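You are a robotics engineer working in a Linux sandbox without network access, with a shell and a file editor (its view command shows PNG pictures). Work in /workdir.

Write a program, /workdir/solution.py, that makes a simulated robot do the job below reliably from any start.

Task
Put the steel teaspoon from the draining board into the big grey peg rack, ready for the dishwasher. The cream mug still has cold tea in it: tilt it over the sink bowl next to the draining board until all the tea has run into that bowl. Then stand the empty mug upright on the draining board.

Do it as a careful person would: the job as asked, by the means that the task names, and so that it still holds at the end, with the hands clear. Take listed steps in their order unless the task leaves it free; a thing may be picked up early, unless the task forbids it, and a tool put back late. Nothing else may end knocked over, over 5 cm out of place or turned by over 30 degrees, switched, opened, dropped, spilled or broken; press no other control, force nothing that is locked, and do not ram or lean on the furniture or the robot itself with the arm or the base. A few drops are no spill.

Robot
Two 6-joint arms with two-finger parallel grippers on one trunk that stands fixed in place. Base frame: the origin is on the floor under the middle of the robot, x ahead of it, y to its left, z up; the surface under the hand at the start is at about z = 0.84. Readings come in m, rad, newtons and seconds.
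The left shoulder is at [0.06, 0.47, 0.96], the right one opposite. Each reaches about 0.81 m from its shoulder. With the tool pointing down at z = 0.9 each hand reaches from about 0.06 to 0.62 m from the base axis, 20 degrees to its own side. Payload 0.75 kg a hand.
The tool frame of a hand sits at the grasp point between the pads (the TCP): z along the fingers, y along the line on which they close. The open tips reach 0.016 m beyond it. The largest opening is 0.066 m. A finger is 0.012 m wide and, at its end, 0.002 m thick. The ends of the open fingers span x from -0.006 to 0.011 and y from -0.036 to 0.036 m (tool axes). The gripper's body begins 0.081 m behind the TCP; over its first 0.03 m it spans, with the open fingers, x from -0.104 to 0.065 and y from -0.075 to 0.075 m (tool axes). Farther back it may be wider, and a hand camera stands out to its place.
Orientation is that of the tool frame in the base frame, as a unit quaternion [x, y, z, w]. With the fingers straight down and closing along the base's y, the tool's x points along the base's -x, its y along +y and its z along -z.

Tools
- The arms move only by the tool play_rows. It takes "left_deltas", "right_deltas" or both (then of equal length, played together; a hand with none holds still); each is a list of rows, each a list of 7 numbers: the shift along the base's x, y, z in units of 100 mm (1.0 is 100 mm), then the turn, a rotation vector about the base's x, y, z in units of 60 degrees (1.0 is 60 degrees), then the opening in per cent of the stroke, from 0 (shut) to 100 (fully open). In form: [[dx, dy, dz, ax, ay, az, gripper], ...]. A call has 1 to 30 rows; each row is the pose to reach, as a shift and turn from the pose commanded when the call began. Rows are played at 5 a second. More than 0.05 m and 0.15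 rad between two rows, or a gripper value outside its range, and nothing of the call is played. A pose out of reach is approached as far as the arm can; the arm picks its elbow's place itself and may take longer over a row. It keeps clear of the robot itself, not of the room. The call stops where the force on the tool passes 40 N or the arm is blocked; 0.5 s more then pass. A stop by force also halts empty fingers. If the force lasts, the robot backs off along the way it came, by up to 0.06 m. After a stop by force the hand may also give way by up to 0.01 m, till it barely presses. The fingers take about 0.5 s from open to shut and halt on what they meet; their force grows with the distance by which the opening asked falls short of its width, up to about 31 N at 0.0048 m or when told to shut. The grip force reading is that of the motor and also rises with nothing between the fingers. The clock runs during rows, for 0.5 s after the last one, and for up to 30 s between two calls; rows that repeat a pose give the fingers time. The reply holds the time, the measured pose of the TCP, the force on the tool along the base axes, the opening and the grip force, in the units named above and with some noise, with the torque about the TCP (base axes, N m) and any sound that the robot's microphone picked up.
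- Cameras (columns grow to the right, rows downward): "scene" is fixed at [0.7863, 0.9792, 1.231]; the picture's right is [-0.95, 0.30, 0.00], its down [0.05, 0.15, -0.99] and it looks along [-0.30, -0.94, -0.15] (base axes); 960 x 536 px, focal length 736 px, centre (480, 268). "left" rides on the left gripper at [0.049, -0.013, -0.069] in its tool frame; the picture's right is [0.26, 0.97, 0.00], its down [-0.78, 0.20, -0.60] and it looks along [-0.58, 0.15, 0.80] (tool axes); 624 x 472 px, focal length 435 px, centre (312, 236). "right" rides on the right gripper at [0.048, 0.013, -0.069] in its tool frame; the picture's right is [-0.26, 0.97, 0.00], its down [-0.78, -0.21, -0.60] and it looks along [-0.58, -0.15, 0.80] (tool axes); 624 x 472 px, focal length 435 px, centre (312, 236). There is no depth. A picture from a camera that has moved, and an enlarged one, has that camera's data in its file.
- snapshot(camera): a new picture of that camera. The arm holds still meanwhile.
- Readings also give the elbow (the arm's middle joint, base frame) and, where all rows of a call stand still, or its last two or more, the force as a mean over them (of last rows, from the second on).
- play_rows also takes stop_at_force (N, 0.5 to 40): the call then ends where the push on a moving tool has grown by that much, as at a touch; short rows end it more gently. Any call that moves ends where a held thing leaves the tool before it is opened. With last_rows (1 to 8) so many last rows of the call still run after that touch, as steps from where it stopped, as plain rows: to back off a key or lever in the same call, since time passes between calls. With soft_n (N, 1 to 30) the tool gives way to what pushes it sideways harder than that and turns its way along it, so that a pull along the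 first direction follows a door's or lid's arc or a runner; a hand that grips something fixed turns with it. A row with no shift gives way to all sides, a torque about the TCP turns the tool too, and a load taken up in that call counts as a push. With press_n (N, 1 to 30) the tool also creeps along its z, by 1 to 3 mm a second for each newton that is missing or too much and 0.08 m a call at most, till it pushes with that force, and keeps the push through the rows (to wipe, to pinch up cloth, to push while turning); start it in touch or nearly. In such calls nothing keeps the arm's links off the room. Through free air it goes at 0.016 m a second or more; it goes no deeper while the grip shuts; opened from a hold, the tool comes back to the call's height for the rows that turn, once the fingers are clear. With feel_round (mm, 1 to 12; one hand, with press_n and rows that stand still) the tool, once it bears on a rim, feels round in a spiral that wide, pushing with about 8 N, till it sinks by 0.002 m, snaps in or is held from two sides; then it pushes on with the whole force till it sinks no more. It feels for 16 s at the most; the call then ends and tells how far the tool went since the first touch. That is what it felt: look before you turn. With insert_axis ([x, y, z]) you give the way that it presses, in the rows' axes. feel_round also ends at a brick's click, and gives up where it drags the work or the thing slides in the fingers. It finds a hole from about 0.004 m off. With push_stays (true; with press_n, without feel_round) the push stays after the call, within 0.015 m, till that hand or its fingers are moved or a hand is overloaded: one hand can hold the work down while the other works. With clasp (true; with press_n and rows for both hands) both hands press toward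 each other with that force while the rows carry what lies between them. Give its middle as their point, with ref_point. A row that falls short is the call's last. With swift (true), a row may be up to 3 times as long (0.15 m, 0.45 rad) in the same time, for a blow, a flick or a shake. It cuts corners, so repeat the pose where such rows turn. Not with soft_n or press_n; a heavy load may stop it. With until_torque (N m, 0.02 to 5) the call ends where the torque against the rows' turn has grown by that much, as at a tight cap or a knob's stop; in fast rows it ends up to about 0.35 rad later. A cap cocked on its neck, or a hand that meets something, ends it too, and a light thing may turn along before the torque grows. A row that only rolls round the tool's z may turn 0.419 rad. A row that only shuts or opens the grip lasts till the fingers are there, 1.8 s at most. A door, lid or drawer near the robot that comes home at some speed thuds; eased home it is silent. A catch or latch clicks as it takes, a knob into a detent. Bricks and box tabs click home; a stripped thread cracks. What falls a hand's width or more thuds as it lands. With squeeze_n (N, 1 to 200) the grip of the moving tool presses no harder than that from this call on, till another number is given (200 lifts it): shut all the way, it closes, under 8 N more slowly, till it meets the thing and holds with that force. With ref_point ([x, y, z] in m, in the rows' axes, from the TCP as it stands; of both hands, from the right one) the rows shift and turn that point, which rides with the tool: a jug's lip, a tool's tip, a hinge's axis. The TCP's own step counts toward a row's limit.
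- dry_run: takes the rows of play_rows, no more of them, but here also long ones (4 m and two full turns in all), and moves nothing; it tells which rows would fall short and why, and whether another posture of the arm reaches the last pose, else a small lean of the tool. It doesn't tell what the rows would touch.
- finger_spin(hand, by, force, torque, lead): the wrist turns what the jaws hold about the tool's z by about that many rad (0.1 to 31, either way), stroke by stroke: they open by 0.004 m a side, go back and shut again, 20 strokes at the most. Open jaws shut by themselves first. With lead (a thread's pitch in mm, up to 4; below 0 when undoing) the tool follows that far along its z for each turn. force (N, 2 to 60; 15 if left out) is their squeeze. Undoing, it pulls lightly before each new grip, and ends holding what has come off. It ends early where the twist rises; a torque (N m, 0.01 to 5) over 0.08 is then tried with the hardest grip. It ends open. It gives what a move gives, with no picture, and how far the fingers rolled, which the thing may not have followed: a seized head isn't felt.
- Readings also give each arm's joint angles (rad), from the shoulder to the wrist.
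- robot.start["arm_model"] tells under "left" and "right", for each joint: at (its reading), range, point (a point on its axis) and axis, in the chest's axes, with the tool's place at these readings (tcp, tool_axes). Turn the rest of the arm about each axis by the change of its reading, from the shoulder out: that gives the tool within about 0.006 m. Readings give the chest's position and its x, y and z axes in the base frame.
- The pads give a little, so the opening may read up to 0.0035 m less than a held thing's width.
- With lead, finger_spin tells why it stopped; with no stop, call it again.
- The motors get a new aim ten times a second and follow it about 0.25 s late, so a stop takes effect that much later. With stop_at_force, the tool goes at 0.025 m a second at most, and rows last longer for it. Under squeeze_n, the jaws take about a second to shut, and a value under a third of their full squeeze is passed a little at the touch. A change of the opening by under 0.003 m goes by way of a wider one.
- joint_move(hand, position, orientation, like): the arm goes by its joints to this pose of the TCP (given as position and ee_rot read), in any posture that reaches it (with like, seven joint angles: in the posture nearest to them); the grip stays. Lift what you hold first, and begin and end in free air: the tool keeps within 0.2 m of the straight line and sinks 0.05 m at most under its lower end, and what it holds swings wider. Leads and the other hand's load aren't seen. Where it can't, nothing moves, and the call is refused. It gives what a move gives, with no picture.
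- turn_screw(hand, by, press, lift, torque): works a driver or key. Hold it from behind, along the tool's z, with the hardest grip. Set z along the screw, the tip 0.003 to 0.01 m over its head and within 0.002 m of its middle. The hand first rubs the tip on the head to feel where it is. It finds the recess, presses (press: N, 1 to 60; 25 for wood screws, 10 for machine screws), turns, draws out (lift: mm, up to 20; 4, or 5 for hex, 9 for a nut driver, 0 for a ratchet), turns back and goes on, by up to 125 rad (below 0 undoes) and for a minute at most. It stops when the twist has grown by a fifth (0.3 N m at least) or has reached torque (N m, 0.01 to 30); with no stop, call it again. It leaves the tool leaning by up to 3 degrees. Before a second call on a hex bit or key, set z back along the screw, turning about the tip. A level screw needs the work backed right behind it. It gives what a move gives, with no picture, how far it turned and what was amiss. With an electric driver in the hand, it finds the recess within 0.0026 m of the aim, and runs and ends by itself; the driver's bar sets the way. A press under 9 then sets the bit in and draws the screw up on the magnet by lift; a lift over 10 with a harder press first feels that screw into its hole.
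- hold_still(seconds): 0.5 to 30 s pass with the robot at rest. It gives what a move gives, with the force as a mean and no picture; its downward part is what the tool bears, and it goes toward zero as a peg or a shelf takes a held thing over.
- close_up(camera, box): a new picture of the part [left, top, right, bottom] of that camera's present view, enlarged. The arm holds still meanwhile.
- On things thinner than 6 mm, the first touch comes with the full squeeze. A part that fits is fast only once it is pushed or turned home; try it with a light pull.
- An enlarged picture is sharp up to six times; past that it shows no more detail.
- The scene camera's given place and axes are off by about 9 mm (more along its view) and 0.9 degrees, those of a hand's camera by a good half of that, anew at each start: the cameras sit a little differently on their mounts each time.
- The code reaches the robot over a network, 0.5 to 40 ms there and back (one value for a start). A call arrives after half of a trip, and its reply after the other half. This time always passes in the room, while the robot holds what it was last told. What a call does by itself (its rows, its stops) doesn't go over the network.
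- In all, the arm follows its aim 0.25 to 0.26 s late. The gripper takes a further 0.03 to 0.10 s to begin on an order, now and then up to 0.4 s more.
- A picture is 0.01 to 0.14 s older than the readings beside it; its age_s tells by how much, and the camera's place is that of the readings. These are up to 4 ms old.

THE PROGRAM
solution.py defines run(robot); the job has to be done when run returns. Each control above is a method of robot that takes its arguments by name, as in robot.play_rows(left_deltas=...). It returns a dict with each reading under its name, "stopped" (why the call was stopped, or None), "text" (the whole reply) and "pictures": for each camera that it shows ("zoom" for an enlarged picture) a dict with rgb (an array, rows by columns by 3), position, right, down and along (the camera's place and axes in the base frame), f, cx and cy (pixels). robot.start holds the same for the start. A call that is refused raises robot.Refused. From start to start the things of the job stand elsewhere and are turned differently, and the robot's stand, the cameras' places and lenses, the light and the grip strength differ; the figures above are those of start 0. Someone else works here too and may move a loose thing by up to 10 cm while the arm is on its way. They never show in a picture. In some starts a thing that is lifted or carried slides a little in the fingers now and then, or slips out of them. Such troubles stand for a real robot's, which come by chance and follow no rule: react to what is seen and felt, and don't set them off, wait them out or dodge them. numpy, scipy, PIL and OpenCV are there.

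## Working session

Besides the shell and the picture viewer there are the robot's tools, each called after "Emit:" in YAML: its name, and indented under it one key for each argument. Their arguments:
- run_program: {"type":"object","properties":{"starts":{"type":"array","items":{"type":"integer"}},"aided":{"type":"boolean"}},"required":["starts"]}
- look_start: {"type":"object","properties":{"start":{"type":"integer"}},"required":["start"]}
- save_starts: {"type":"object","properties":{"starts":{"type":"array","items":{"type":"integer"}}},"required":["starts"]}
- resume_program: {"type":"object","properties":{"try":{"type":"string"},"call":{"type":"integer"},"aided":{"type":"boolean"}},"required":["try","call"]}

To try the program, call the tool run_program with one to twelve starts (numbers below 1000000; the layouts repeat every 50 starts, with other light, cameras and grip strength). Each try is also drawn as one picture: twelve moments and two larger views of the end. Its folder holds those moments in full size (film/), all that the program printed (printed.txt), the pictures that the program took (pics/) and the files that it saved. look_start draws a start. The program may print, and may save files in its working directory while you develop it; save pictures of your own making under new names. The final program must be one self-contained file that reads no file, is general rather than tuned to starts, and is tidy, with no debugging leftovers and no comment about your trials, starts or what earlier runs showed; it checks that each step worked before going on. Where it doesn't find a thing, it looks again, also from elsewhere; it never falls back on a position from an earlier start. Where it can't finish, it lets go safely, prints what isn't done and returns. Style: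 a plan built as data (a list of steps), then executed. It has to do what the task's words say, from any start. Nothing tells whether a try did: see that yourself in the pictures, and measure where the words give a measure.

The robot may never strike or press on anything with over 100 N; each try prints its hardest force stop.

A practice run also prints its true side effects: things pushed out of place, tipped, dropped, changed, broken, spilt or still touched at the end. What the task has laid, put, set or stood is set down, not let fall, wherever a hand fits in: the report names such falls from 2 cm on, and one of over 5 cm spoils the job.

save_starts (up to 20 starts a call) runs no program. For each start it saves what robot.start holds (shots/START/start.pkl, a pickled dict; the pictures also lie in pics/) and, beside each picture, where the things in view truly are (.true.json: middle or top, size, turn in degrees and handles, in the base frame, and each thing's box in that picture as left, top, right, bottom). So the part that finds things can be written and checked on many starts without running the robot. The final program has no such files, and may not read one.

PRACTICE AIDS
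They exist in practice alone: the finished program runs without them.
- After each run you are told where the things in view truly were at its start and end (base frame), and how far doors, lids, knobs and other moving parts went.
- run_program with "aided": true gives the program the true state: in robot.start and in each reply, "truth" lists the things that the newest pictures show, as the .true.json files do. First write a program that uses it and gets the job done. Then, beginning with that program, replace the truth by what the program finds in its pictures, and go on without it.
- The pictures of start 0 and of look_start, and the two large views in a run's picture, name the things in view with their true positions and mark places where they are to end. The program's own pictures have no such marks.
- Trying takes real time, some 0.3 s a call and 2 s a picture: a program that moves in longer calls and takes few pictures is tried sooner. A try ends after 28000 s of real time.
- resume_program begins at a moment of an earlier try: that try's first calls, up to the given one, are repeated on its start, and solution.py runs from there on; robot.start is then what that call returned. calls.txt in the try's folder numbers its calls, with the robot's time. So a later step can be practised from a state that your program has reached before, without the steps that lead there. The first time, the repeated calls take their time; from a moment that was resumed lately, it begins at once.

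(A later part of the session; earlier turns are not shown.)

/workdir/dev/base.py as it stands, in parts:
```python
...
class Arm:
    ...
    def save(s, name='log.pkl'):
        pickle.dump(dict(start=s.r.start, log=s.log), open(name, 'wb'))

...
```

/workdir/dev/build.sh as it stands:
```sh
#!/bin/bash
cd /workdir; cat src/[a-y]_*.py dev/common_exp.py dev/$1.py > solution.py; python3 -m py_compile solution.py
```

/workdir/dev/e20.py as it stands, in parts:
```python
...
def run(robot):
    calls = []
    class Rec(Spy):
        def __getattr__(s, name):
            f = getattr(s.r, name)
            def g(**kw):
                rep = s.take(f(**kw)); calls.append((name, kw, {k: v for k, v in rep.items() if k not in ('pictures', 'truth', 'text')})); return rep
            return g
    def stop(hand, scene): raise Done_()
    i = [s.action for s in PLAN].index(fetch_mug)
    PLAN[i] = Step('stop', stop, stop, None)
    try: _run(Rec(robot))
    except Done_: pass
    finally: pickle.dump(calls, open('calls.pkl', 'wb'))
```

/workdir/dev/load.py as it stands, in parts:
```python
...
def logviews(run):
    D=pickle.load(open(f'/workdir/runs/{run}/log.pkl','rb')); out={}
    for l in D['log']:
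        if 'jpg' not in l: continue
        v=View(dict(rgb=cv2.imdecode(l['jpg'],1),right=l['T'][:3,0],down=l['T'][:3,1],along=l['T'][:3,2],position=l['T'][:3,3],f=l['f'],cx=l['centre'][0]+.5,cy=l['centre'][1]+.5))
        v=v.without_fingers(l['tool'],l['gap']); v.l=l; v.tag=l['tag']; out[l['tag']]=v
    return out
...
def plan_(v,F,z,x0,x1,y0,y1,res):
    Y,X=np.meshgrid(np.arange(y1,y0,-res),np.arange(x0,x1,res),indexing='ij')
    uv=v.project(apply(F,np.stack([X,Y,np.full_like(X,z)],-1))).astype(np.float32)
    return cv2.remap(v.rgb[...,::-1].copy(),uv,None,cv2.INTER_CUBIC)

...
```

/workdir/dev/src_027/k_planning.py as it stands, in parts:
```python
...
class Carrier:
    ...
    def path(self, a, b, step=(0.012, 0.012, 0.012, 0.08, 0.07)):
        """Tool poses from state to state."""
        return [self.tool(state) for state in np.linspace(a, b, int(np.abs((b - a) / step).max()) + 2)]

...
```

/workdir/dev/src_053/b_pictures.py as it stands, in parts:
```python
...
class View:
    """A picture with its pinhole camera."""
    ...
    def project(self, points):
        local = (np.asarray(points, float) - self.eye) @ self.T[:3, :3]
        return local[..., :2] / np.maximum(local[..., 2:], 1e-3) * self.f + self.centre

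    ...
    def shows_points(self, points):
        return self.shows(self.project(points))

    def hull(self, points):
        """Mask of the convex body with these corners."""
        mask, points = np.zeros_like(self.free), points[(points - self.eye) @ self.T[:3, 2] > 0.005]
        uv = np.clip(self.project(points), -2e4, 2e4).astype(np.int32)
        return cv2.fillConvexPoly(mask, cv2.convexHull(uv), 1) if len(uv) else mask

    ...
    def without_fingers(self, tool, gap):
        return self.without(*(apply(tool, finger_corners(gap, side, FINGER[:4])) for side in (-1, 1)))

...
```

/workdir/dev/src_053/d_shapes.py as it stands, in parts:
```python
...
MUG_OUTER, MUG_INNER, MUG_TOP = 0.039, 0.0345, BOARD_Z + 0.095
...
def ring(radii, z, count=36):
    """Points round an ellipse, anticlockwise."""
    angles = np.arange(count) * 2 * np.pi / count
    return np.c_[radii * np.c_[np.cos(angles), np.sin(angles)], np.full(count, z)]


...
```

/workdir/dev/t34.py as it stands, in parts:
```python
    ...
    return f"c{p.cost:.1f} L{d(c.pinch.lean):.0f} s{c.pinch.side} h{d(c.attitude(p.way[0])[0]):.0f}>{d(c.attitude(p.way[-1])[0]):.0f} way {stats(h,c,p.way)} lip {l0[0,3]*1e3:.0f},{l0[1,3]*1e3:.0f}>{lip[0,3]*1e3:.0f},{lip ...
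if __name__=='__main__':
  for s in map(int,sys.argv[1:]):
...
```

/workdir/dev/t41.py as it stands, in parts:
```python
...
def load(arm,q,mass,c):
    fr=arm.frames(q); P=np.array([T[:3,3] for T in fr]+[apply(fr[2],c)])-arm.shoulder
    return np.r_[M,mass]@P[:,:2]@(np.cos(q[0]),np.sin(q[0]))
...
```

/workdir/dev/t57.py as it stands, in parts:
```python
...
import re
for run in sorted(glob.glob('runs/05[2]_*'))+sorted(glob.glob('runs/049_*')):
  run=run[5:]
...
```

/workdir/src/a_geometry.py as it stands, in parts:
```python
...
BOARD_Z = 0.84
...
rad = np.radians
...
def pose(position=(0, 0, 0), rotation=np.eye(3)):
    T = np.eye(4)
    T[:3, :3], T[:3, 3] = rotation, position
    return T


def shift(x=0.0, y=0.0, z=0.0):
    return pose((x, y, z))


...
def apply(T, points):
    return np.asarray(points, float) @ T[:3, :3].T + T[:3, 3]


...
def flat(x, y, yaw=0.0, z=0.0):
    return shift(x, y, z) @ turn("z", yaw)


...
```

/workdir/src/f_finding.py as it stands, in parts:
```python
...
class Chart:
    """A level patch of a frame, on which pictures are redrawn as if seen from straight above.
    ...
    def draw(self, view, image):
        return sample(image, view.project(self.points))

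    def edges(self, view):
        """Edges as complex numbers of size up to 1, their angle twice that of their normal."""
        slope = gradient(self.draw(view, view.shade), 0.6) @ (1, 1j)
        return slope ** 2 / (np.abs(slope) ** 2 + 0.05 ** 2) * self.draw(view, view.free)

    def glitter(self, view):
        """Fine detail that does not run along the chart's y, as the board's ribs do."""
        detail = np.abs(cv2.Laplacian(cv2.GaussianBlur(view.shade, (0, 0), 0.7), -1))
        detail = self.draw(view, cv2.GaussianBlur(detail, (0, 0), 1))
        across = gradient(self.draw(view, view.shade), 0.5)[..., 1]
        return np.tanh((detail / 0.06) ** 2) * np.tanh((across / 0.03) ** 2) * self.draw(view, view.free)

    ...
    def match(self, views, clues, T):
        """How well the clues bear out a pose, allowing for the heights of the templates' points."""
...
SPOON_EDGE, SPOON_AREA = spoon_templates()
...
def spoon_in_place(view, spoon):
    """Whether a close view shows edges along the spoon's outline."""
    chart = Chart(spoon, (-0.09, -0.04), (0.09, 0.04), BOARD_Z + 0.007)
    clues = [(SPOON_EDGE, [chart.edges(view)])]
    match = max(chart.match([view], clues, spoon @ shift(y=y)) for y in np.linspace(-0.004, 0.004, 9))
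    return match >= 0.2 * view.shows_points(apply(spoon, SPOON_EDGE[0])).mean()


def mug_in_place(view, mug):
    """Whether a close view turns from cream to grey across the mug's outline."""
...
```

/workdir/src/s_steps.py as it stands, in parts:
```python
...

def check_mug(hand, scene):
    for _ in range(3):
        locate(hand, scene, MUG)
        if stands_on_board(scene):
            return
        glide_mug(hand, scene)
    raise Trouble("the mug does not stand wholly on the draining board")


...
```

```bash
cd /workdir && python3 - <<'EOF'
from PIL import Image
fs=['runs/054_start161/pics/%03d_right.png'%k for k in (39,45,69,79)]+['runs/054_start167/pics/'+f for f in sorted(__import__('os').listdir('runs/054_start167/pics')) if f.endswith('right.png')][14:16]
ims=[Image.open(f).resize((468,354)) for f in fs]
W,H=ims[0].size
m=Image.new('RGB',(3*W,2*H))
for i,im in enumerate(ims): m.paste(im,((i%3)*W,(i//3)*H))
m.save('dev/m1.png')
EOF
cat > dev/t58.py <<'EOF'
exec(open('dev/load.py').read())
import os
S=[]
for run in sorted(glob.glob('runs/04[3-9]_*')+glob.glob('runs/05[0-3]_*')):
    if not os.path.exists(run+'/log.pkl'): continue
    try: V=logviews(run[5:])
    except Exception as e: continue
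    for k,v in V.items():
        if v.l.get('confirm')=='spoon' and v.l.get('C') is not None and v.l['truth']['spoon']:
            t=v.l['truth']['spoon']; true=v.l['C']@flat(*t['centre'][:2],rad(t['yaw'])); sp=v.l['scene']['spoon']
            S.append((run[5:],k,v,sp,true,v.l['scene']))
print(len(S), [(s[0],round(np.linalg.norm((s[3]-s[4])[:2,3])*1e3)) for s in S if np.linalg.norm((s[3]-s[4])[:2,3])>0.006])
pickle.dump([(a,b,dict(v.l),d,e,f) for a,b,v,d,e,f in S],open('dev/confirm_spoon.pkl','wb'))
EOF
python3 dev/t58.py
```

```text
57 [('047_start11', 46), ('047_start16', 81), ('049_start5', 30), ('052_start31', 81), ('052_start7', 74), ('053_start100', 70)]
```

View /workdir/dev/m1.png

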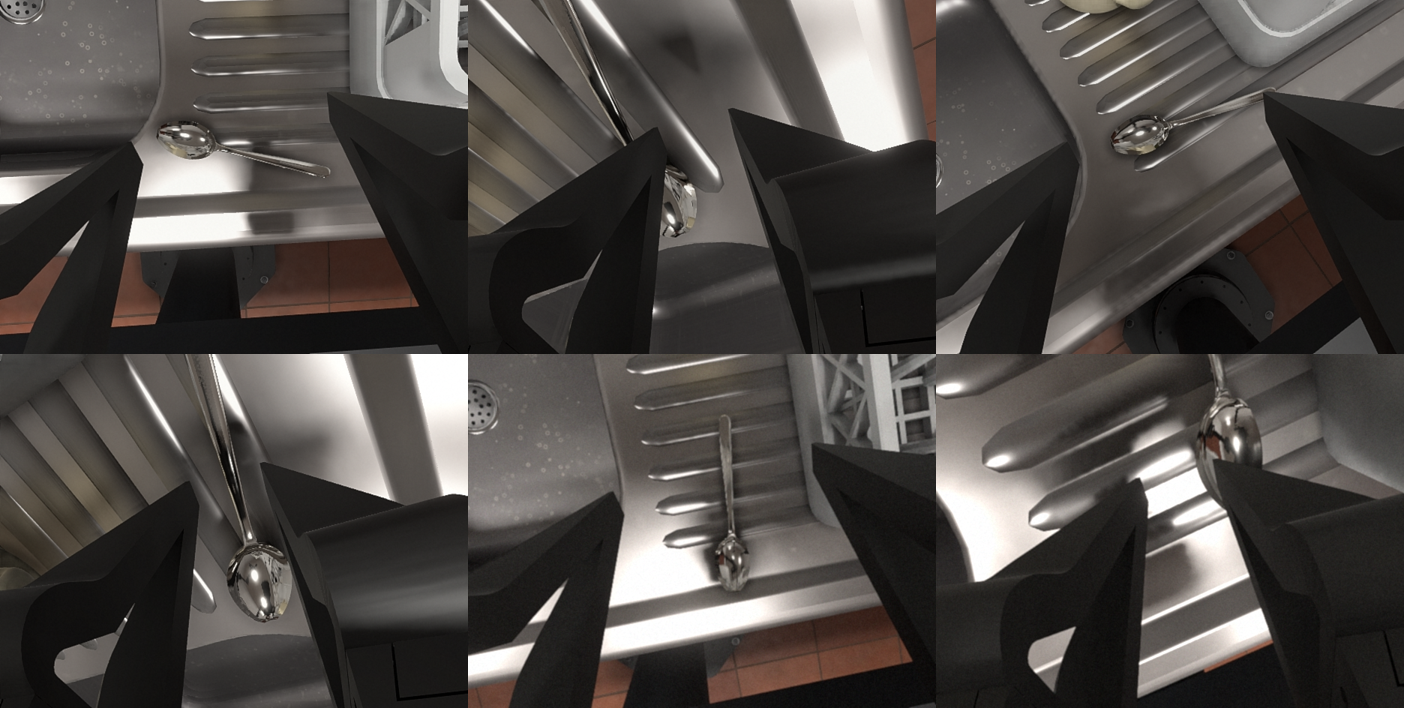

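```bash
cd /workdir && cat > dev/t59.py <<'EOF'
exec(open('dev/load.py').read())
S=pickle.load(open('dev/confirm_spoon.pkl','rb'))
def mk(l):
    v=View(dict(rgb=cv2.imdecode(l['jpg'],1),right=l['T'][:3,0],down=l['T'][:3,1],along=l['T'][:3,2],position=l['T'][:3,3],f=l['f'],cx=l['centre'][0]+.5,cy=l['centre'][1]+.5))
    return v.without_fingers(l['tool'],l['gap'])
D=[(a,mk(l),sp,true,sc) for a,b,l,sp,true,sc in S]
if __name__=='__main__' and len(sys.argv)>1:
    ims=[]
    for a,v,sp,true,sc in D[int(sys.argv[1]):int(sys.argv[1])+30]:
        im=(v.rgb[...,::-1]*(0.6+0.4*v.free[...,None])).astype(np.uint8).copy()
        for u in v.project(apply(sp,SPOON_EDGE[0][::4])): cv2.circle(im,tuple(np.clip(u,-9999,9999).astype(int).tolist()),2,(0,0,255),-1)
        cv2.putText(im,a,(5,30),0,1.0,(0,255,255),2); ims.append(cv2.resize(im,(312,236),interpolation=cv2.INTER_AREA))
    while len(ims)%6: ims.append(ims[0]*0)
    cv2.imwrite('dev/m1.png',np.vstack([np.hstack(ims[k:k+6]) for k in range(0,len(ims),6)]))
EOF
python3 dev/t59.py 0
```

```text
(no output)
```

View /workdir/dev/m1.png

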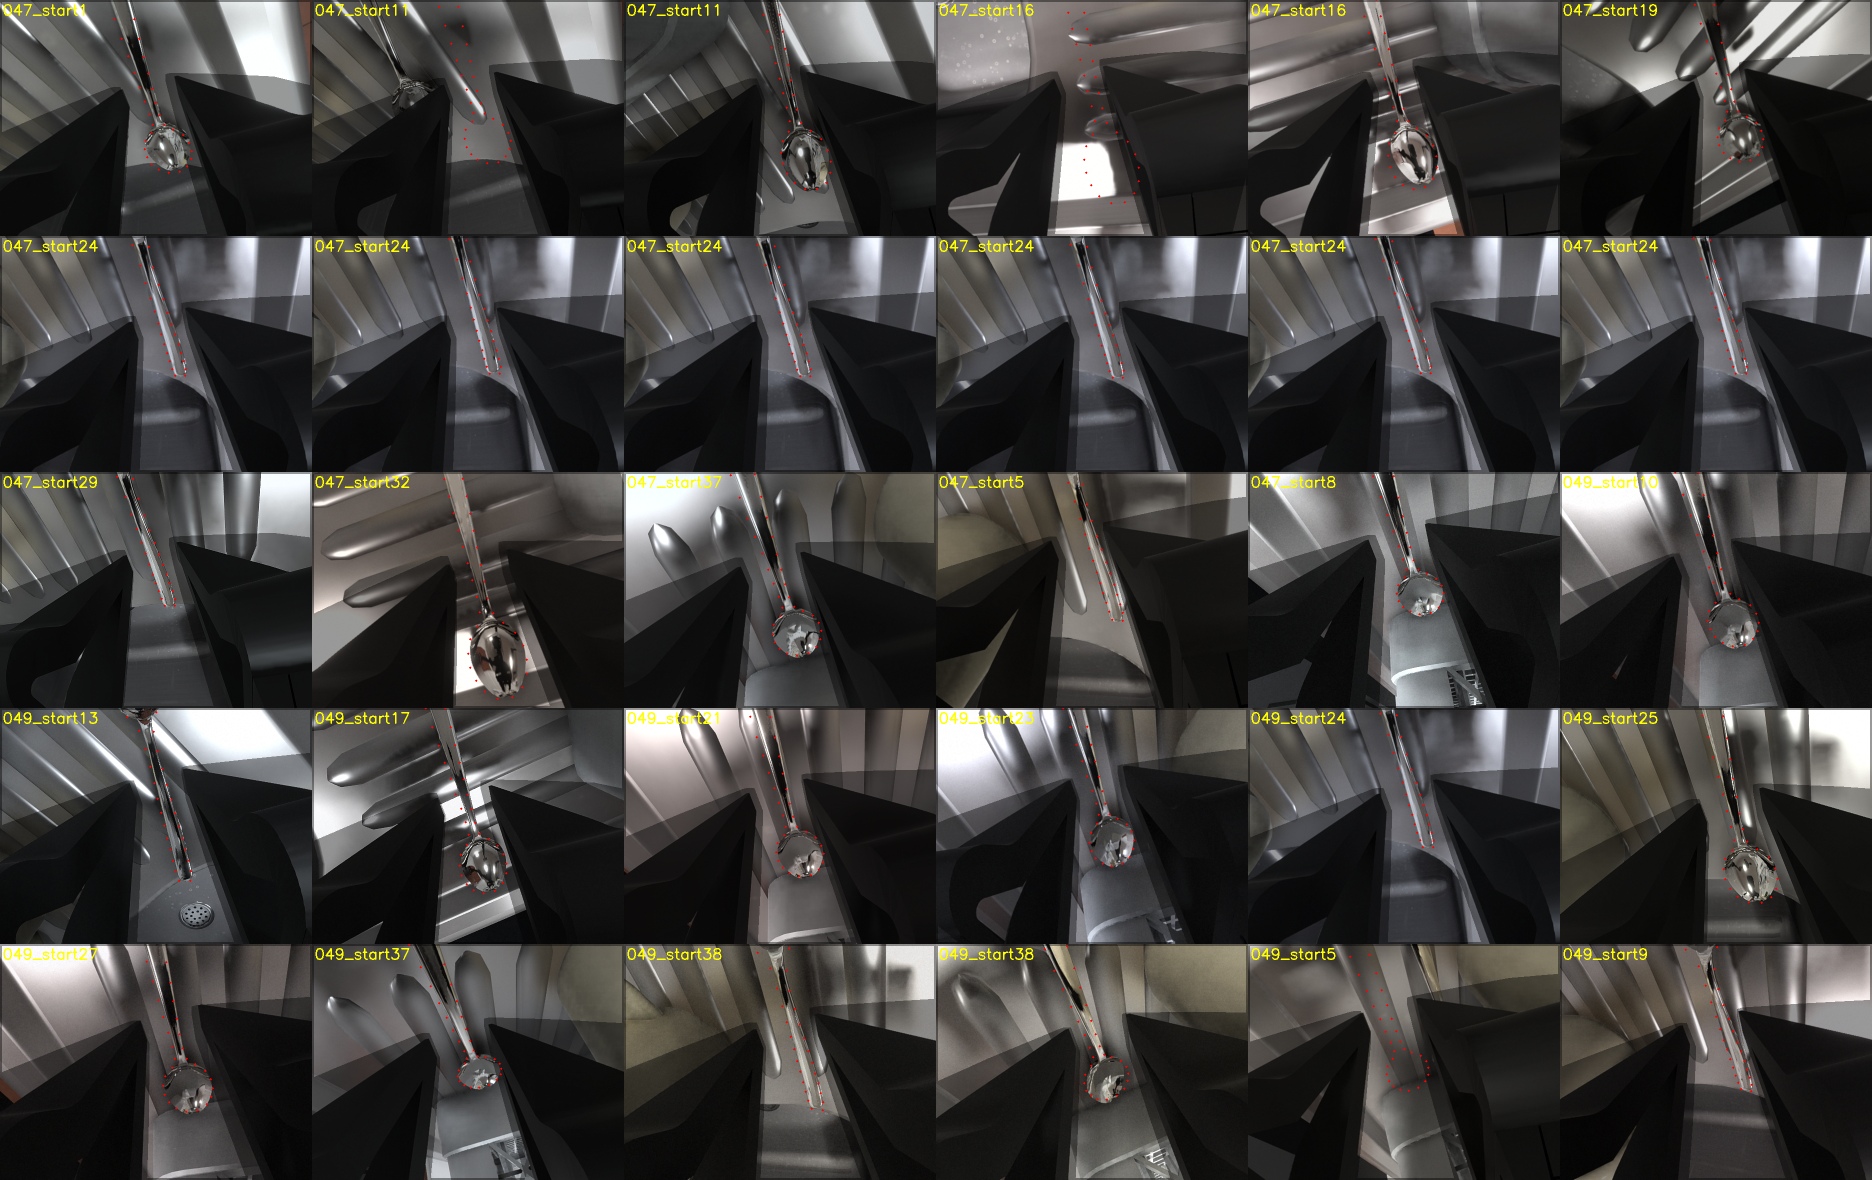

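```bash
cd /workdir && cat > dev/t60.py <<'EOF'
import sys; sys.argv=sys.argv[:1]
exec(open('dev/t59.py').read())
# extra real negatives: unaided runs have no calibrated poses, so only logged ones are used
def feats(view, spoon):
    chart = Chart(spoon, (-0.09, -0.04), (0.09, 0.04), BOARD_Z + 0.007)
    detail = np.abs(cv2.Laplacian(cv2.GaussianBlur(view.shade, (0, 0), 1.0), -1))
    detail = chart.draw(view, np.tanh((cv2.GaussianBlur(detail, (0, 0), 2) / 0.012) ** 2) * view.free)
    e = chart.edges(view)
    shown = view.shows_points(apply(spoon, SPOON_EDGE[0])).mean()
    out = []
    for clues in ([(SPOON_EDGE, [e])], [(SPOON_AREA, [detail])]):
        out.append([chart.match([view], clues, spoon @ shift(x, y)) / max(shown, 1e-3) for y in np.linspace(-0.004, 0.004, 9) for x in (0,)])
    out = np.array(out)
    return shown, out[0].max(), out[1].max(), out.sum(0).max()
P, N, R = [], [], []
for a, v, sp, true, sc in D:
    moved = np.linalg.norm((sp - true)[:2, 3]) > 0.006
    f = feats(v, sp)
    (R if moved else P).append(f)
    if moved: print('moved', a, np.round(f, 2))
    if not moved:
        for dx, dy in ((0, .014), (0, -.014), (0, .025), (0, -.025), (-.02, .035), (-.02, -.035), (.02, .02), (.02, -.02), (0, .05), (0, -.05)):
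            f = feats(v, sp @ shift(dx, dy))
            if f[0] > 0.2: N.append(f)
P, N = np.array(P), np.array(N)
for k, n in enumerate(('shown', 'edge', 'detail', 'sum')):
    print(n, 'pos', np.percentile(P[:, k], [0, 5, 10, 25, 50, 100]).round(2), 'neg', len(N), np.percentile(N[:, k], [50, 75, 90, 95, 99, 100]).round(2))
EOF
python3 dev/t60.py
```

```text
moved 047_start11 [0.69 0.13 0.07 0.17]
moved 047_start16 [ 0.67 -0.05  0.19  0.14]
moved 049_start5 [0.7  0.23 0.26 0.43]
moved 052_start31 [ 0.59 -0.1   0.02 -0.11]
moved 052_start7 [ 0.48 -0.01 -0.02 -0.15]
moved 053_start100 [ 0.65 -0.21  0.24  0.02]
shown pos [0.42 0.6  0.61 0.64 0.68 0.85] neg 372 [0.35 0.5  0.65 0.7  0.79 0.83]
edge pos [0.3  0.34 0.4  0.46 0.53 0.65] neg 372 [0.18 0.25 0.32 0.37 0.5  0.88]
detail pos [-0.08  0.29  0.35  0.46  0.57  0.89] neg 372 [0.04 0.19 0.27 0.31 0.37 0.45]
sum pos [0.21 0.79 0.86 0.97 1.05 1.41] neg 372 [0.17 0.35 0.46 0.52 0.66 0.92]
```

```bash
cd /workdir && cat > dev/t60.py <<'EOF'
import sys; sys.argv=sys.argv[:1]
exec(open('dev/t59.py').read())
def field(view, blur, base, k):
    detail = cv2.GaussianBlur(np.abs(cv2.Laplacian(cv2.GaussianBlur(view.shade, (0, 0), blur), -1)), (0, 0), 2)
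    return np.tanh((detail / (base + k * np.median(detail[view.free > 0]))) ** 2) * view.free
def feats(view, spoon, F):
    chart = Chart(spoon, (-0.09, -0.04), (0.09, 0.04), BOARD_Z + 0.007)
    shown = view.shows_points(apply(spoon, SPOON_EDGE[0])).mean()
    ys = np.linspace(-0.004, 0.004, 9)
    m = lambda clue: np.array([chart.match([view], [clue], spoon @ shift(0, y)) / max(shown, 1e-3) for y in ys])
    e = m((SPOON_EDGE, [chart.edges(view)]))
    return [shown, e.max()] + [(e + m((SPOON_AREA, [chart.draw(view, f)]))).max() for f in F] + [(e + m((SPOON_AREA, [chart.glitter(view)]))).max()]
VAR = [(1, .012, 0), (1, .006, 2), (1, .01, 2), (1, .015, 1), (1.5, .004, 2), (0.7, .015, 2)]
P, N, names = [], [], []
for a, v, sp, true, sc in D:
    moved = np.linalg.norm((sp - true)[:2, 3]) > 0.006
    F = [field(v, *x) for x in VAR]
    f = feats(v, sp, F)
    if moved: print('moved', a, np.round(f, 2))
    else:
        P.append(f); names.append(a)
        for dx, dy in ((0, .014), (0, -.014), (0, .025), (0, -.025), (-.02, .035), (-.02, -.035), (.02, .02), (.02, -.02), (0, .05), (0, -.05)):
            f = feats(v, sp @ shift(dx, dy), F)
            if f[0] > 0.3: N.append(f)
P, N = np.array(P), np.array(N)
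for k, n in enumerate(['shown', 'edge'] + VAR + ['glitter']):
    print(n, 'pos', np.percentile(P[:, k], [0, 5, 10, 25, 50]).round(2), names[P[:, k].argmin()], 'neg', len(N), np.percentile(N[:, k], [50, 75, 90, 95, 99, 100]).round(2))
EOF
python3 dev/t60.py
```

```text
moved 047_start11 [0.69 0.13 0.17 0.17 0.17 0.18 0.15 0.18 0.15]
moved 047_start16 [ 0.67 -0.05  0.14  0.15  0.13  0.11  0.18  0.09 -0.  ]
moved 049_start5 [0.7  0.23 0.43 0.42 0.38 0.37 0.45 0.36 0.27]
moved 052_start31 [ 0.59 -0.1  -0.11 -0.1  -0.1  -0.1  -0.1  -0.09 -0.09]
moved 052_start7 [ 0.48 -0.01 -0.15 -0.14 -0.12 -0.12 -0.15 -0.12 -0.01]
moved 053_start100 [ 0.65 -0.21  0.02 -0.04 -0.06 -0.04 -0.01 -0.08 -0.2 ]
shown pos [0.42 0.6  0.61 0.64 0.68] 052_start7 neg 268 [0.44 0.55 0.68 0.73 0.81 0.83]
edge pos [0.3  0.34 0.4  0.46 0.53] 053_start100 neg 268 [0.17 0.24 0.31 0.33 0.42 0.46]
(1, 0.012, 0) pos [0.21 0.79 0.86 0.97 1.05] 053_start100 neg 268 [0.21 0.36 0.46 0.51 0.61 0.74]
(1, 0.006, 2) pos [0.48 0.89 0.95 1.03 1.1 ] 053_start100 neg 268 [0.21 0.34 0.45 0.51 0.59 0.62]
(1, 0.01, 2) pos [0.5  0.92 0.97 1.04 1.11] 053_start100 neg 268 [0.21 0.32 0.43 0.49 0.56 0.6 ]
(1, 0.015, 1) pos [0.47 0.91 0.97 1.03 1.12] 053_start100 neg 268 [0.21 0.32 0.43 0.49 0.57 0.61]
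(1.5, 0.004, 2) pos [0.41 0.89 0.94 1.02 1.1 ] 053_start100 neg 268 [0.21 0.35 0.47 0.54 0.6  0.65]
(0.7, 0.015, 2) pos [0.53 0.9  0.94 1.02 1.12] 053_start100 neg 268 [0.2  0.3  0.42 0.47 0.55 0.57]
glitter pos [0.63 0.79 0.85 0.95 0.99] 053_start100 neg 268 [0.17 0.26 0.33 0.37 0.46 0.48]
```

```bash
cd /workdir && python3 - <<'EOF'
def sub(path, a, b):
    s = open(path).read()
    assert a in s, (path, a)
    open(path, 'w').write(s.replace(a, b))
sub('src/f_finding.py', '''    """Whether a close view shows edges along the spoon's outline."""
    chart = Chart(spoon, (-0.09, -0.04), (0.09, 0.04), BOARD_Z + 0.007)
    clues = [(SPOON_EDGE, [chart.edges(view)])]
''', '''    """Whether a close view shows edges along the spoon's outline and glitter within it."""
    chart = Chart(spoon, (-0.09, -0.04), (0.09, 0.04), BOARD_Z + 0.007)
    clues = [(SPOON_EDGE, [chart.edges(view)]), (SPOON_AREA, [chart.glitter(view)])]
''')
sub('src/f_finding.py', 'return match >= 0.2 * view', 'return match >= 0.58 * view')
EOF
cat > dev/t61.py <<'EOF'
exec(open('dev/load.py').read())
import os
res=collections.defaultdict(list); real=[]
for run in sorted(glob.glob('runs/04[9]_*')+glob.glob('runs/05[0-3]_*')):
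    if not os.path.exists(run+'/log.pkl'): continue
    try: V=logviews(run[5:])
    except Exception as e: continue
    vs=[v for v in V.values() if v.l.get('confirm')=='mug' and v.l.get('C') is not None]
    for v in vs:
        t=v.l['truth']['mug']; true=v.l['C']@flat(*t['centre'][:2],rad(t['yaw']))@shift(x=-0.019); m=v.l['scene']['mug']
        e=np.linalg.norm((m-true)[:2,3]); ok=mug_in_place(v,m)
        if e>0.006 or not ok: real.append((run[5:],round(e*1e3),bool(ok)))
        if e>0.006: continue
        res[0].append(ok)
        for d in (0.008,0.015,0.03):
            for a in np.arange(6)*np.pi/3+0.3:
                res[d].append(mug_in_place(v,shift(d*np.cos(a),d*np.sin(a))@m))
print(real); print({k:(len(v),round(np.mean(v),2)) for k,v in res.items()})
EOF
time python3 dev/t61.py
```

```text
[]
{0: (142, np.float64(1.0)), 0.008: (852, np.float64(0.84)), 0.015: (852, np.float64(0.35)), 0.03: (852, np.float64(0.11))}
real	0m18.870s
user	0m18.480s
sys	0m0.788s
```

```bash
cd /workdir && grep -h -o "Could not [a-z ]*: [a-z' ]*" runs/0{3[5-9],4,5}*/printed.txt | sort | uniq -c | sort -rn; ls -d runs/0{3[5-9],4,5}* | wc -l; grep -l "mug has moved\|astride\|rack has moved" runs/*/printed.txt; for r in 049 052 053; do for d in runs/${r}_*; do echo "$d $(cat $d/printed.txt | tr '\n' ' ' | cut -c1-260)"; done; done
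```

```text
     10 Could not pick up the spoon: the fingers are empty
      9 Could not get the mug within easy reach: the mug is not to be seen
      6 Could not pick up the spoon: the fingers shut to 
      5 Could not pick up the spoon: the spoon is not to be seen
      5 Could not pick up the spoon: no room to grasp the spoon
      4 Could not pick up the spoon: the spoon has moved
      3 Could not pick up the spoon: stopped in row 
      2 Could not see that the mug stands upright on the board: the mug does not stand wholly on the draining board
      2 Could not lay the spoon in the rack: stopped in row 
      1 Could not pour the tea into the sink: stopped in row 
      1 Could not pick up the mug: the mug has slid in the fingers
      1 Could not get the mug within easy reach: stopped in row 
101
runs/049_start10 g5.3 rel[14 c19 t5 e1,1,4] L30 g6.8 c4.8 L10 g5.3 s8 (true slid -3,-2,4 t6 g4.3) s8 (true slid -1,-5,5 t114 g4.3) (over slid -2,-2,12 t5 g3.4) t226 Done. 
runs/049_start13 g5.3 rel[0 c17 t15 e-1,2,6] L10 g4.6 <mug -0,2,5 n2> c2.3 L0 g5.7 s3 s7 (true slid 3,3,-2 t111 g5.3) t232 Done. 
runs/049_start17 g5.2 rel[18 c19 t2 e-1,-1,5] L10 g4.3 c2.4 L0 g5.6 s1 s1 (true slid 0,3,3 t113 g4.7) (over slid 0,3,4 t1 g3.8) t224 Done. 
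runs/049_start21 g5.4 Could not pick up the spoon: the fingers are empty Could not pick up the spoon: the spoon is not to be seen Could not pick up the spoon: the spoon is not to be seen Could not pick up the spoon: the spoon is not to be seen Could not pick up the spoon: the 
runs/049_start23 g5.3 rel[12 c17 t8 e2,1,2] L10 g4.8 c6.1 L15 g8.0 s10 s11 (true slid -3,3,3 t111 g5.7) (over slid -4,1,1 t11 g5.3) t230 Done. 
runs/049_start24 g5.7 rel[14 c21 t7 e2,-3,4] L25 g6.1 c11.0 L20 g4.9 s4 s4 t244 Done. 
runs/049_start25 g5.1 rel[13 c17 t4 e-1,2,2] L15 g5.1 c5.9 L5 g5.4 s6 s5 (true slid -1,-4,2 t113 g4.5) t244 Done. 
runs/049_start27 g5.3 rel[14 c19 t5 e1,1,4] L20 g6.0 c4.5 L10 g5.1 s7 s8 t219 Done. 
runs/049_start37 g5.6 rel[-5 c23 t25 e1,-1,1] L10 g4.3 c2.4 L0 g5.6 s2 s1 t227 Done. 
runs/049_start38 g5.5 Could not pick up the spoon: the fingers are empty g1.8 rel[0 c16 t89 e-2,1,0] L10 g5.1 c6.0 L10 g5.5 s7 (true slid -2,-2,4 t5 g4.6) s9 (true slid -2,-5,7 t113 g3.5) (over slid -3,-2,9 t6 g3.5) t280 Done. 
runs/049_start5 g6.1 Could not pick up the spoon: the fingers are empty Could not pick up the spoon: no room to grasp the spoon Could not pick up the spoon: no room to grasp the spoon Could not pick up the spoon: no room to grasp the spoon Could not pick up the spoon: no room
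runs/049_start9 g5.0 rel[7 c18 t19 e2,-3,3] L15 g6.3 c4.1 L15 g7.2 s8 s9 t221 Done. 
runs/052_start14 g5.7 rel[8 c17 t14 e-2,1,4] L40 g6.3 c10.7 L20 g5.7 s3 s4 (true slid -2,-4,-1 t108 g5.0) t223 Done. 
runs/052_start15 g5.9 rel[10 c18 t7 e1,-2,4] L20 g6.6 c4.4 L15 g6.6 s6 s11 (true slid -5,-1,2 t113 g4.6) (over slid -5,0,2 t10 g4.6) t240 Done. 
runs/052_start20 g8.1 rel[7 c23 t15 e2,1,11] L10 g5.0 c2.5 L5 g4.8 s6 s6 t229 Done. 
runs/052_start21 g6.0 rel[12 c18 t5 e-2,2,3] L25 g7.0 c4.2 L10 g6.6 s5 s7 (true slid -6,-2,-2 t113 g4.8) (over slid -5,-1,-0 t6 g5.0) t242 Done. 
runs/052_start26 g7.9 rel[-7 c13 t21 e0,1,2] L10 g5.5 c4.3 L10 g7.0 s6 s9 (true slid -6,-2,-0 t112 g5.3) (over slid -7,2,-1 t7 g5.0) t257 Done. 
runs/052_start28 g5.7 rel[-4 c18 t23 e-1,4,4] L10 g4.7 c2.6 L0 g5.0 s2 s1 t240 Done. 
runs/052_start3 g6.3 rel[-5 c22 t24 e1,0,1] L45 g6.9 <mug 4,3,10 n2> c18.4 L25 g6.6 s0 s0 t235 Done. 
runs/052_start31 Could not pick up the spoon: the spoon has moved g5.7 rel[10 c18 t86 e-0,-3,3] L20 g6.1 c2.6 L0 g5.2 s8 s7 t254 Done. 
runs/052_start34 g5.9 rel[-4 c14 t16 e-0,2,3] L10 g4.3 c4.6 L5 g4.3 s6 s8 (true slid -1,-1,10 t115 g3.5) (over slid -1,0,7 t1 g3.5) t240 Done. 
runs/052_start5 g7.4 (pick_up_spoon slid 3,-1,10 t27 g6.4) rel[-4 c14 t16 e1,1,1] c2.9 L5 g4.5 s0 s0 t198 Done. 
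runs/052_start6 g5.8 rel[-2 c18 t18 e-1,2,6] L15 g6.1 c2.5 L0 g4.0 s4 s4 t226 Done. 
runs/052_start7 Could not pick up the spoon: the spoon has moved <spoon -1,-0,-2 n3> g7.5 rel[-6 c20 t23 e-1,-2,-1] L35 g6.1 c9.5 L20 g5.9 s6 (true slid -7,0,3 t8 g3.8) s6 (true slid -6,1,4 t113 g3.8) (over slid -7,-0,3 t8 g3.8) t278 Done. 
runs/053_start100 Could not pick up the spoon: the spoon has moved g5.2 rel[11 c18 t7 e1,-0,4] L25 g8.0 c4.5 L15 g8.6 s8 (true slid -4,0,0 t9 g6.2) s9 (true slid -6,3,-1 t110 g5.4) (over slid -7,2,-0 t13 g4.8) t275 Done. 
runs/053_start104 g5.1 rel[10 c17 t10 e4,-2,1] L55 g6.4 c17.1 L25 g6.0 s4 s2 t252 Done. 
runs/053_start109 g5.1 rel[8 c19 t19 e1,-3,5] L15 g4.7 c4.0 L15 g7.8 s7 s8 t231 Done. 
runs/053_start112 g5.0 rel[-4 c16 t19 e0,2,4] L10 g5.0 c2.2 L0 g4.2 s1 s31 (true slid 4,-3,38 t113 g3.9) (over slid 3,-0,44 t5 g3.4) t219 Done. 
runs/053_start116 g5.1 rel[3 c18 t13 e1,-3,3] L40 g6.7 c15.9 L25 g7.0 s2 s-2 (true slid -7,-0,-2 t109 g6.7) (over slid -4,-1,2 t4 g6.4) t240 Done. 
runs/053_start120 g5.5 rel[-5 c17 t19 e-3,0,5] L10 g4.3 c2.6 L5 g5.5 s25 (true slid -1,3,28 t1 g3.8) Could not pick up the mug: the mug has slid in the fingers s25 (true slid -1,3,28 t1 g3.8) (over slid -1,3,28 t1 g3.8) c2.5 L5 g4.9 s1 s0 (over slid -3,-1,5 t1 g3.5) t284 Done. 
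runs/053_start122 g6.0 rel[-6 c21 t23 e-0,-1,0] L45 g6.2 c10.2 L20 g6.0 s2 s1 (over slid -2,-2,3 t7 g4.1) t238 Done. 
runs/053_start129 g5.6 rel[12 c21 t15 e1,-2,5] L45 g7.4 c9.8 L20 g6.2 s5 s4 t229 Done. 
runs/053_start130 g5.4 rel[-5 c14 t16 e-3,-1,4] L30 g6.8 c10.2 L20 g5.8 s-1 s5 t234 Done. 
runs/053_start135 g6.0 rel[5 c20 t14 e1,3,5] L50 g7.7 c19.7 L25 g7.2 s3 s1 (over slid -5,-2,2 t8 g6.0) t218 Done. 
runs/053_start136 g5.4 rel[11 c16 t6 e1,-3,2] L15 g5.6 <mug -1,1,6 n2> c4.7 L15 g7.2 s4 s3 t237 Done. 
runs/053_start138 g5.2 rel[9 c16 t8 e-0,-2,3] L10 g4.9 c5.3 L10 g5.5 s7 s6 t259 Done. 
```

```bash
cd /workdir && cat > dev/t62.py <<'EOF'
exec(open('dev/load.py').read())
import os
S=[]
for run in sorted(glob.glob('runs/049_*')+glob.glob('runs/05[23]_*')):
    try: V=logviews(run[5:])
    except Exception as e: continue
    for step in ('fetch_mug','check_mug'):
        vs=[v for k,v in V.items() if k.startswith(step) and not v.l.get('confirm') and v.l.get('C') is not None]
        for v in vs[-2:]:
            t=v.l['truth']['mug']; true=v.l['C']@flat(*t['centre'][:2],rad(t['yaw']))@shift(x=-0.019)
            S.append((run[5:],step,dict(v.l),true))
pickle.dump(S,open('dev/mug_views.pkl','wb')); print(len(S))
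def mk(l):
    v=View(dict(rgb=cv2.imdecode(l['jpg'],1),right=l['T'][:3,0],down=l['T'][:3,1],along=l['T'][:3,2],position=l['T'][:3,3],f=l['f'],cx=l['centre'][0]+.5,cy=l['centre'][1]+.5))
    return v.without_fingers(l['tool'],l['gap'])
ims=[]
for run,step,l,true in S[48:48+60]:
    v=mk(l); im=plan_(v,pose(true[:3,3]),MUG_TOP,-0.045,0.045,-0.045,0.045,0.0006)
    cv2.putText(im,run[9:]+step[0],(2,12),0,0.45,(0,255,255),1); ims.append(im)
while len(ims)%12: ims.append(ims[0]*0)
cv2.imwrite('dev/m1.png',np.vstack([np.hstack(ims[k:k+12]) for k in range(0,len(ims),12)]))
EOF
python3 dev/t62.py
```

```text
144
```

View /workdir/dev/m1.png

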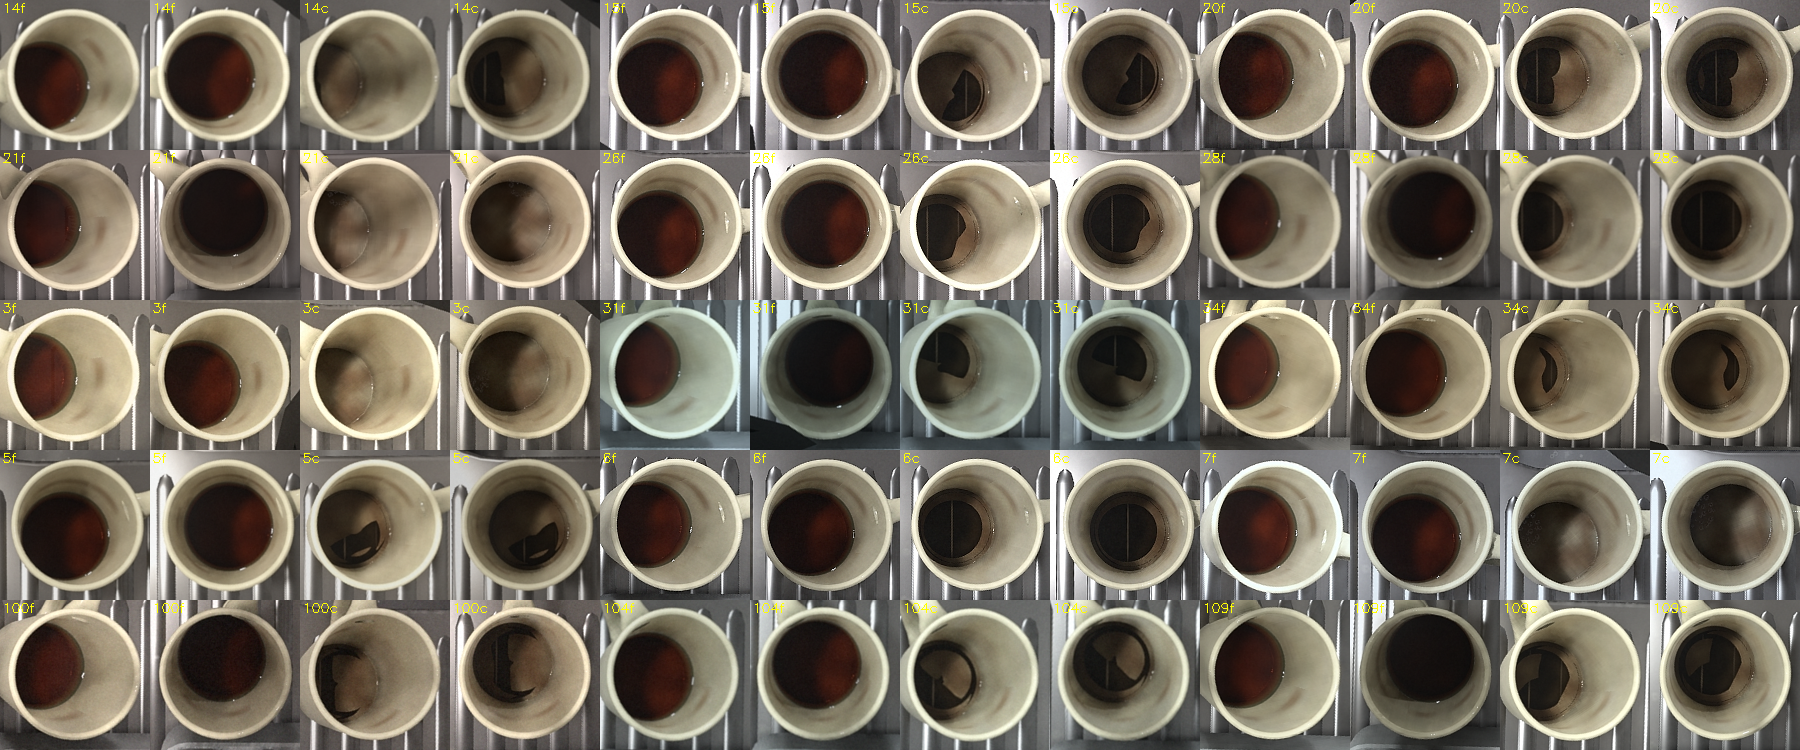

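```bash
cd /workdir && cat > dev/t63.py <<'EOF'
exec(open('dev/load.py').read())
S=pickle.load(open('dev/mug_views.pkl','rb'))
def mk(l):
    v=View(dict(rgb=cv2.imdecode(l['jpg'],1),right=l['T'][:3,0],down=l['T'][:3,1],along=l['T'][:3,2],position=l['T'][:3,3],f=l['f'],cx=l['centre'][0]+.5,cy=l['centre'][1]+.5))
    return v.without_fingers(l['tool'],l['gap'])
R=collections.defaultdict(list)
for k,(run,step,l,true) in enumerate(S):
    v=mk(l)
    r,g,b=cv2.GaussianBlur(v.rgb.astype(np.float32),(0,0),2).transpose(2,0,1)
    inside=v.hull(apply(true,ring(MUG_INNER,MUG_TOP)))*v.free>0
    ratio=((r+5)/(g+5))[inside]
    R[step,k%2].append((np.percentile(ratio,95)/np.percentile(ratio,25),run))
for k,v in R.items():
    a=np.array([x[0] for x in v]); print(k,np.percentile(a,[0,5,25,50,75,95,100]).round(2),v[a.argmin()][1],v[a.argmax()][1])
EOF
python3 dev/t63.py; tail -32 runs/054_start156/calls.txt | tr '\n' ';'
cat > dev/e19.py <<'EOF'
def run(robot):
    robot.snapshot(camera='right')
    print(robot.start['right_position'], robot.start['right_finger_gap'])
    r = robot.snapshot(camera='scene'); print([t for t in (r['truth']['things'] if isinstance(r['truth'], dict) else r['truth']) if 'mug' in t['name']])
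EOF
dev/build.sh e19
```

```text
('fetch_mug', 0) [1.78 1.78 1.85 1.99 2.02 2.07 2.1 ] 052_start21 053_start120
('fetch_mug', 1) [1.17 1.21 1.91 1.97 2.01 2.05 2.09] 053_start109 052_start3
('check_mug', 0) [1.11 1.12 1.14 1.15 1.17 1.17 1.19] 053_start138 053_start100
('check_mug', 1) [1.1  1.11 1.14 1.15 1.17 1.17 1.18] 052_start7 052_start21
88 165.8 s play_rows;89 165.8 s snapshot;90 167.0 s play_rows;91 167.0 s snapshot;92 169.4 s play_rows;93 170.9 s play_rows;94 172.8 s play_rows;95 174.8 s play_rows;96 174.8 s snapshot;97 181.3 s play_rows;98 187.1 s play_rows;99 187.1 s snapshot;100 193.7 s play_rows;101 195.2 s play_rows;102 196.7 s play_rows;103 197.5 s play_rows;104 198.2 s play_rows;105 198.9 s play_rows;106 199.7 s play_rows;107 200.4 s play_rows;108 201.1 s play_rows;109 201.8 s play_rows;110 202.6 s play_rows;111 203.3 s play_rows;112 205.0 s play_rows;113 208.7 s play_rows;114 209.6 s play_rows;115 211.2 s play_rows;116 211.2 s snapshot;117 213.9 s play_rows;118 213.9 s snapshot;119 217.0 s play_rows;
```

Emit:
resume_program:
  try: "runs/054_start156"
  call: 102
  aided: true

```text
start 156: the program ran to its end; ended at 197 s after 2 calls; force stops 0; side effects: stained mug is still touched; stained mug does not stay where it was left; picture: runs/059_start156/film.png
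truly, at the start (base frame, m): teaspoon middle [0.397, -0.128, 0.846], turned 77.0 degrees; grey peg rack top [0.623, -0.466, 0.852], turned -90.0 degrees; tea-stained mug middle [0.589, -0.135, 0.887], turned 9.0 degrees; right sink bowl middle [0.603, 0.189, 0.69], turned -90.0 degrees; draining board top [0.59, -0.4, 0.84], turned -90.0 degrees; grey peg rack middle [0.623, -0.466, 0.891], turned -90.0 degrees
truly, at the end (base frame, m): teaspoon middle [0.5, -0.291, 0.86], turned 0.0 degrees; tea-stained mug middle [0.443, -0.144, 0.91], turned 13.0 degrees; right sink bowl middle [0.603, 0.189, 0.69], turned -90.0 degrees; grey peg rack middle [0.624, -0.466, 0.891], turned -90.0 degrees
truly, parts that move: dishwasher door turns from 0 (shut) to 90 (open) degrees: 0 at the start, 0 to 0 on the way, 0 at the end
[0.4172, -0.1073, 0.9151] 0.0037
[{'name': 'tea-stained mug', 'centre': [0.443, -0.144, 0.91], 'size': [0.116, 0.078, 0.095], 'yaw': 13.0, 'tilt': 2, 'foot_top_z': [0.861, 0.96], 'handles': [[0.495, -0.132, 0.917]]}]
```

```bash
cd /workdir && ls runs/059_start156/pics runs/054_start156/pics | tr '\n' ' '; python3 - <<'EOF'
from PIL import Image
import glob
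a=sorted(glob.glob('runs/054_start156/pics/*right.png'))[-4:]
b=sorted(glob.glob('runs/059_start156/pics/*right.png'))[-1:]
fs=a[:2]+b+a[2:]
ims=[Image.open(f) for f in fs]
W,H=ims[0].size
m=Image.new('RGB',(3*W,2*H))
for i,im in enumerate(ims): m.paste(im,((i%3)*W,(i//3)*H))
m.save('dev/m1.png')
EOF
```

```text
runs/054_start156/pics: 000_left.json 000_left.png 000_right.json 000_right.png 000_scene.json 000_scene.png 005_right.json 005_right.png 007_right.json 007_right.png 010_right.json 010_right.png 013_right.json 013_right.png 015_right.json 015_right.png 019_right.json 019_right.png 022_right.json 022_right.png 025_right.json 025_right.png 027_right.json 027_right.png 030_right.json 030_right.png 032_right.json 032_right.png 034_right.json 034_right.png 037_right.json 037_right.png 039_right.json 039_right.png 047_right.json 047_right.png 064_right.json 064_right.png 077_right.json 077_right.png 079_right.json 079_right.png 081_right.json 081_right.png 088_right.json 088_right.png 091_right.json 091_right.png 102_right.json 102_right.png 104_right.json 104_right.png 110_right.json 110_right.png 112_right.json 112_right.png 118_right.json 118_right.png 122_right.json 122_right.png 141_right.json 141_right.png 143_right.json 143_right.png  runs/059_start156/pics: 128_right.json 128_right.png 129_scene.json 129_scene.png 
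```

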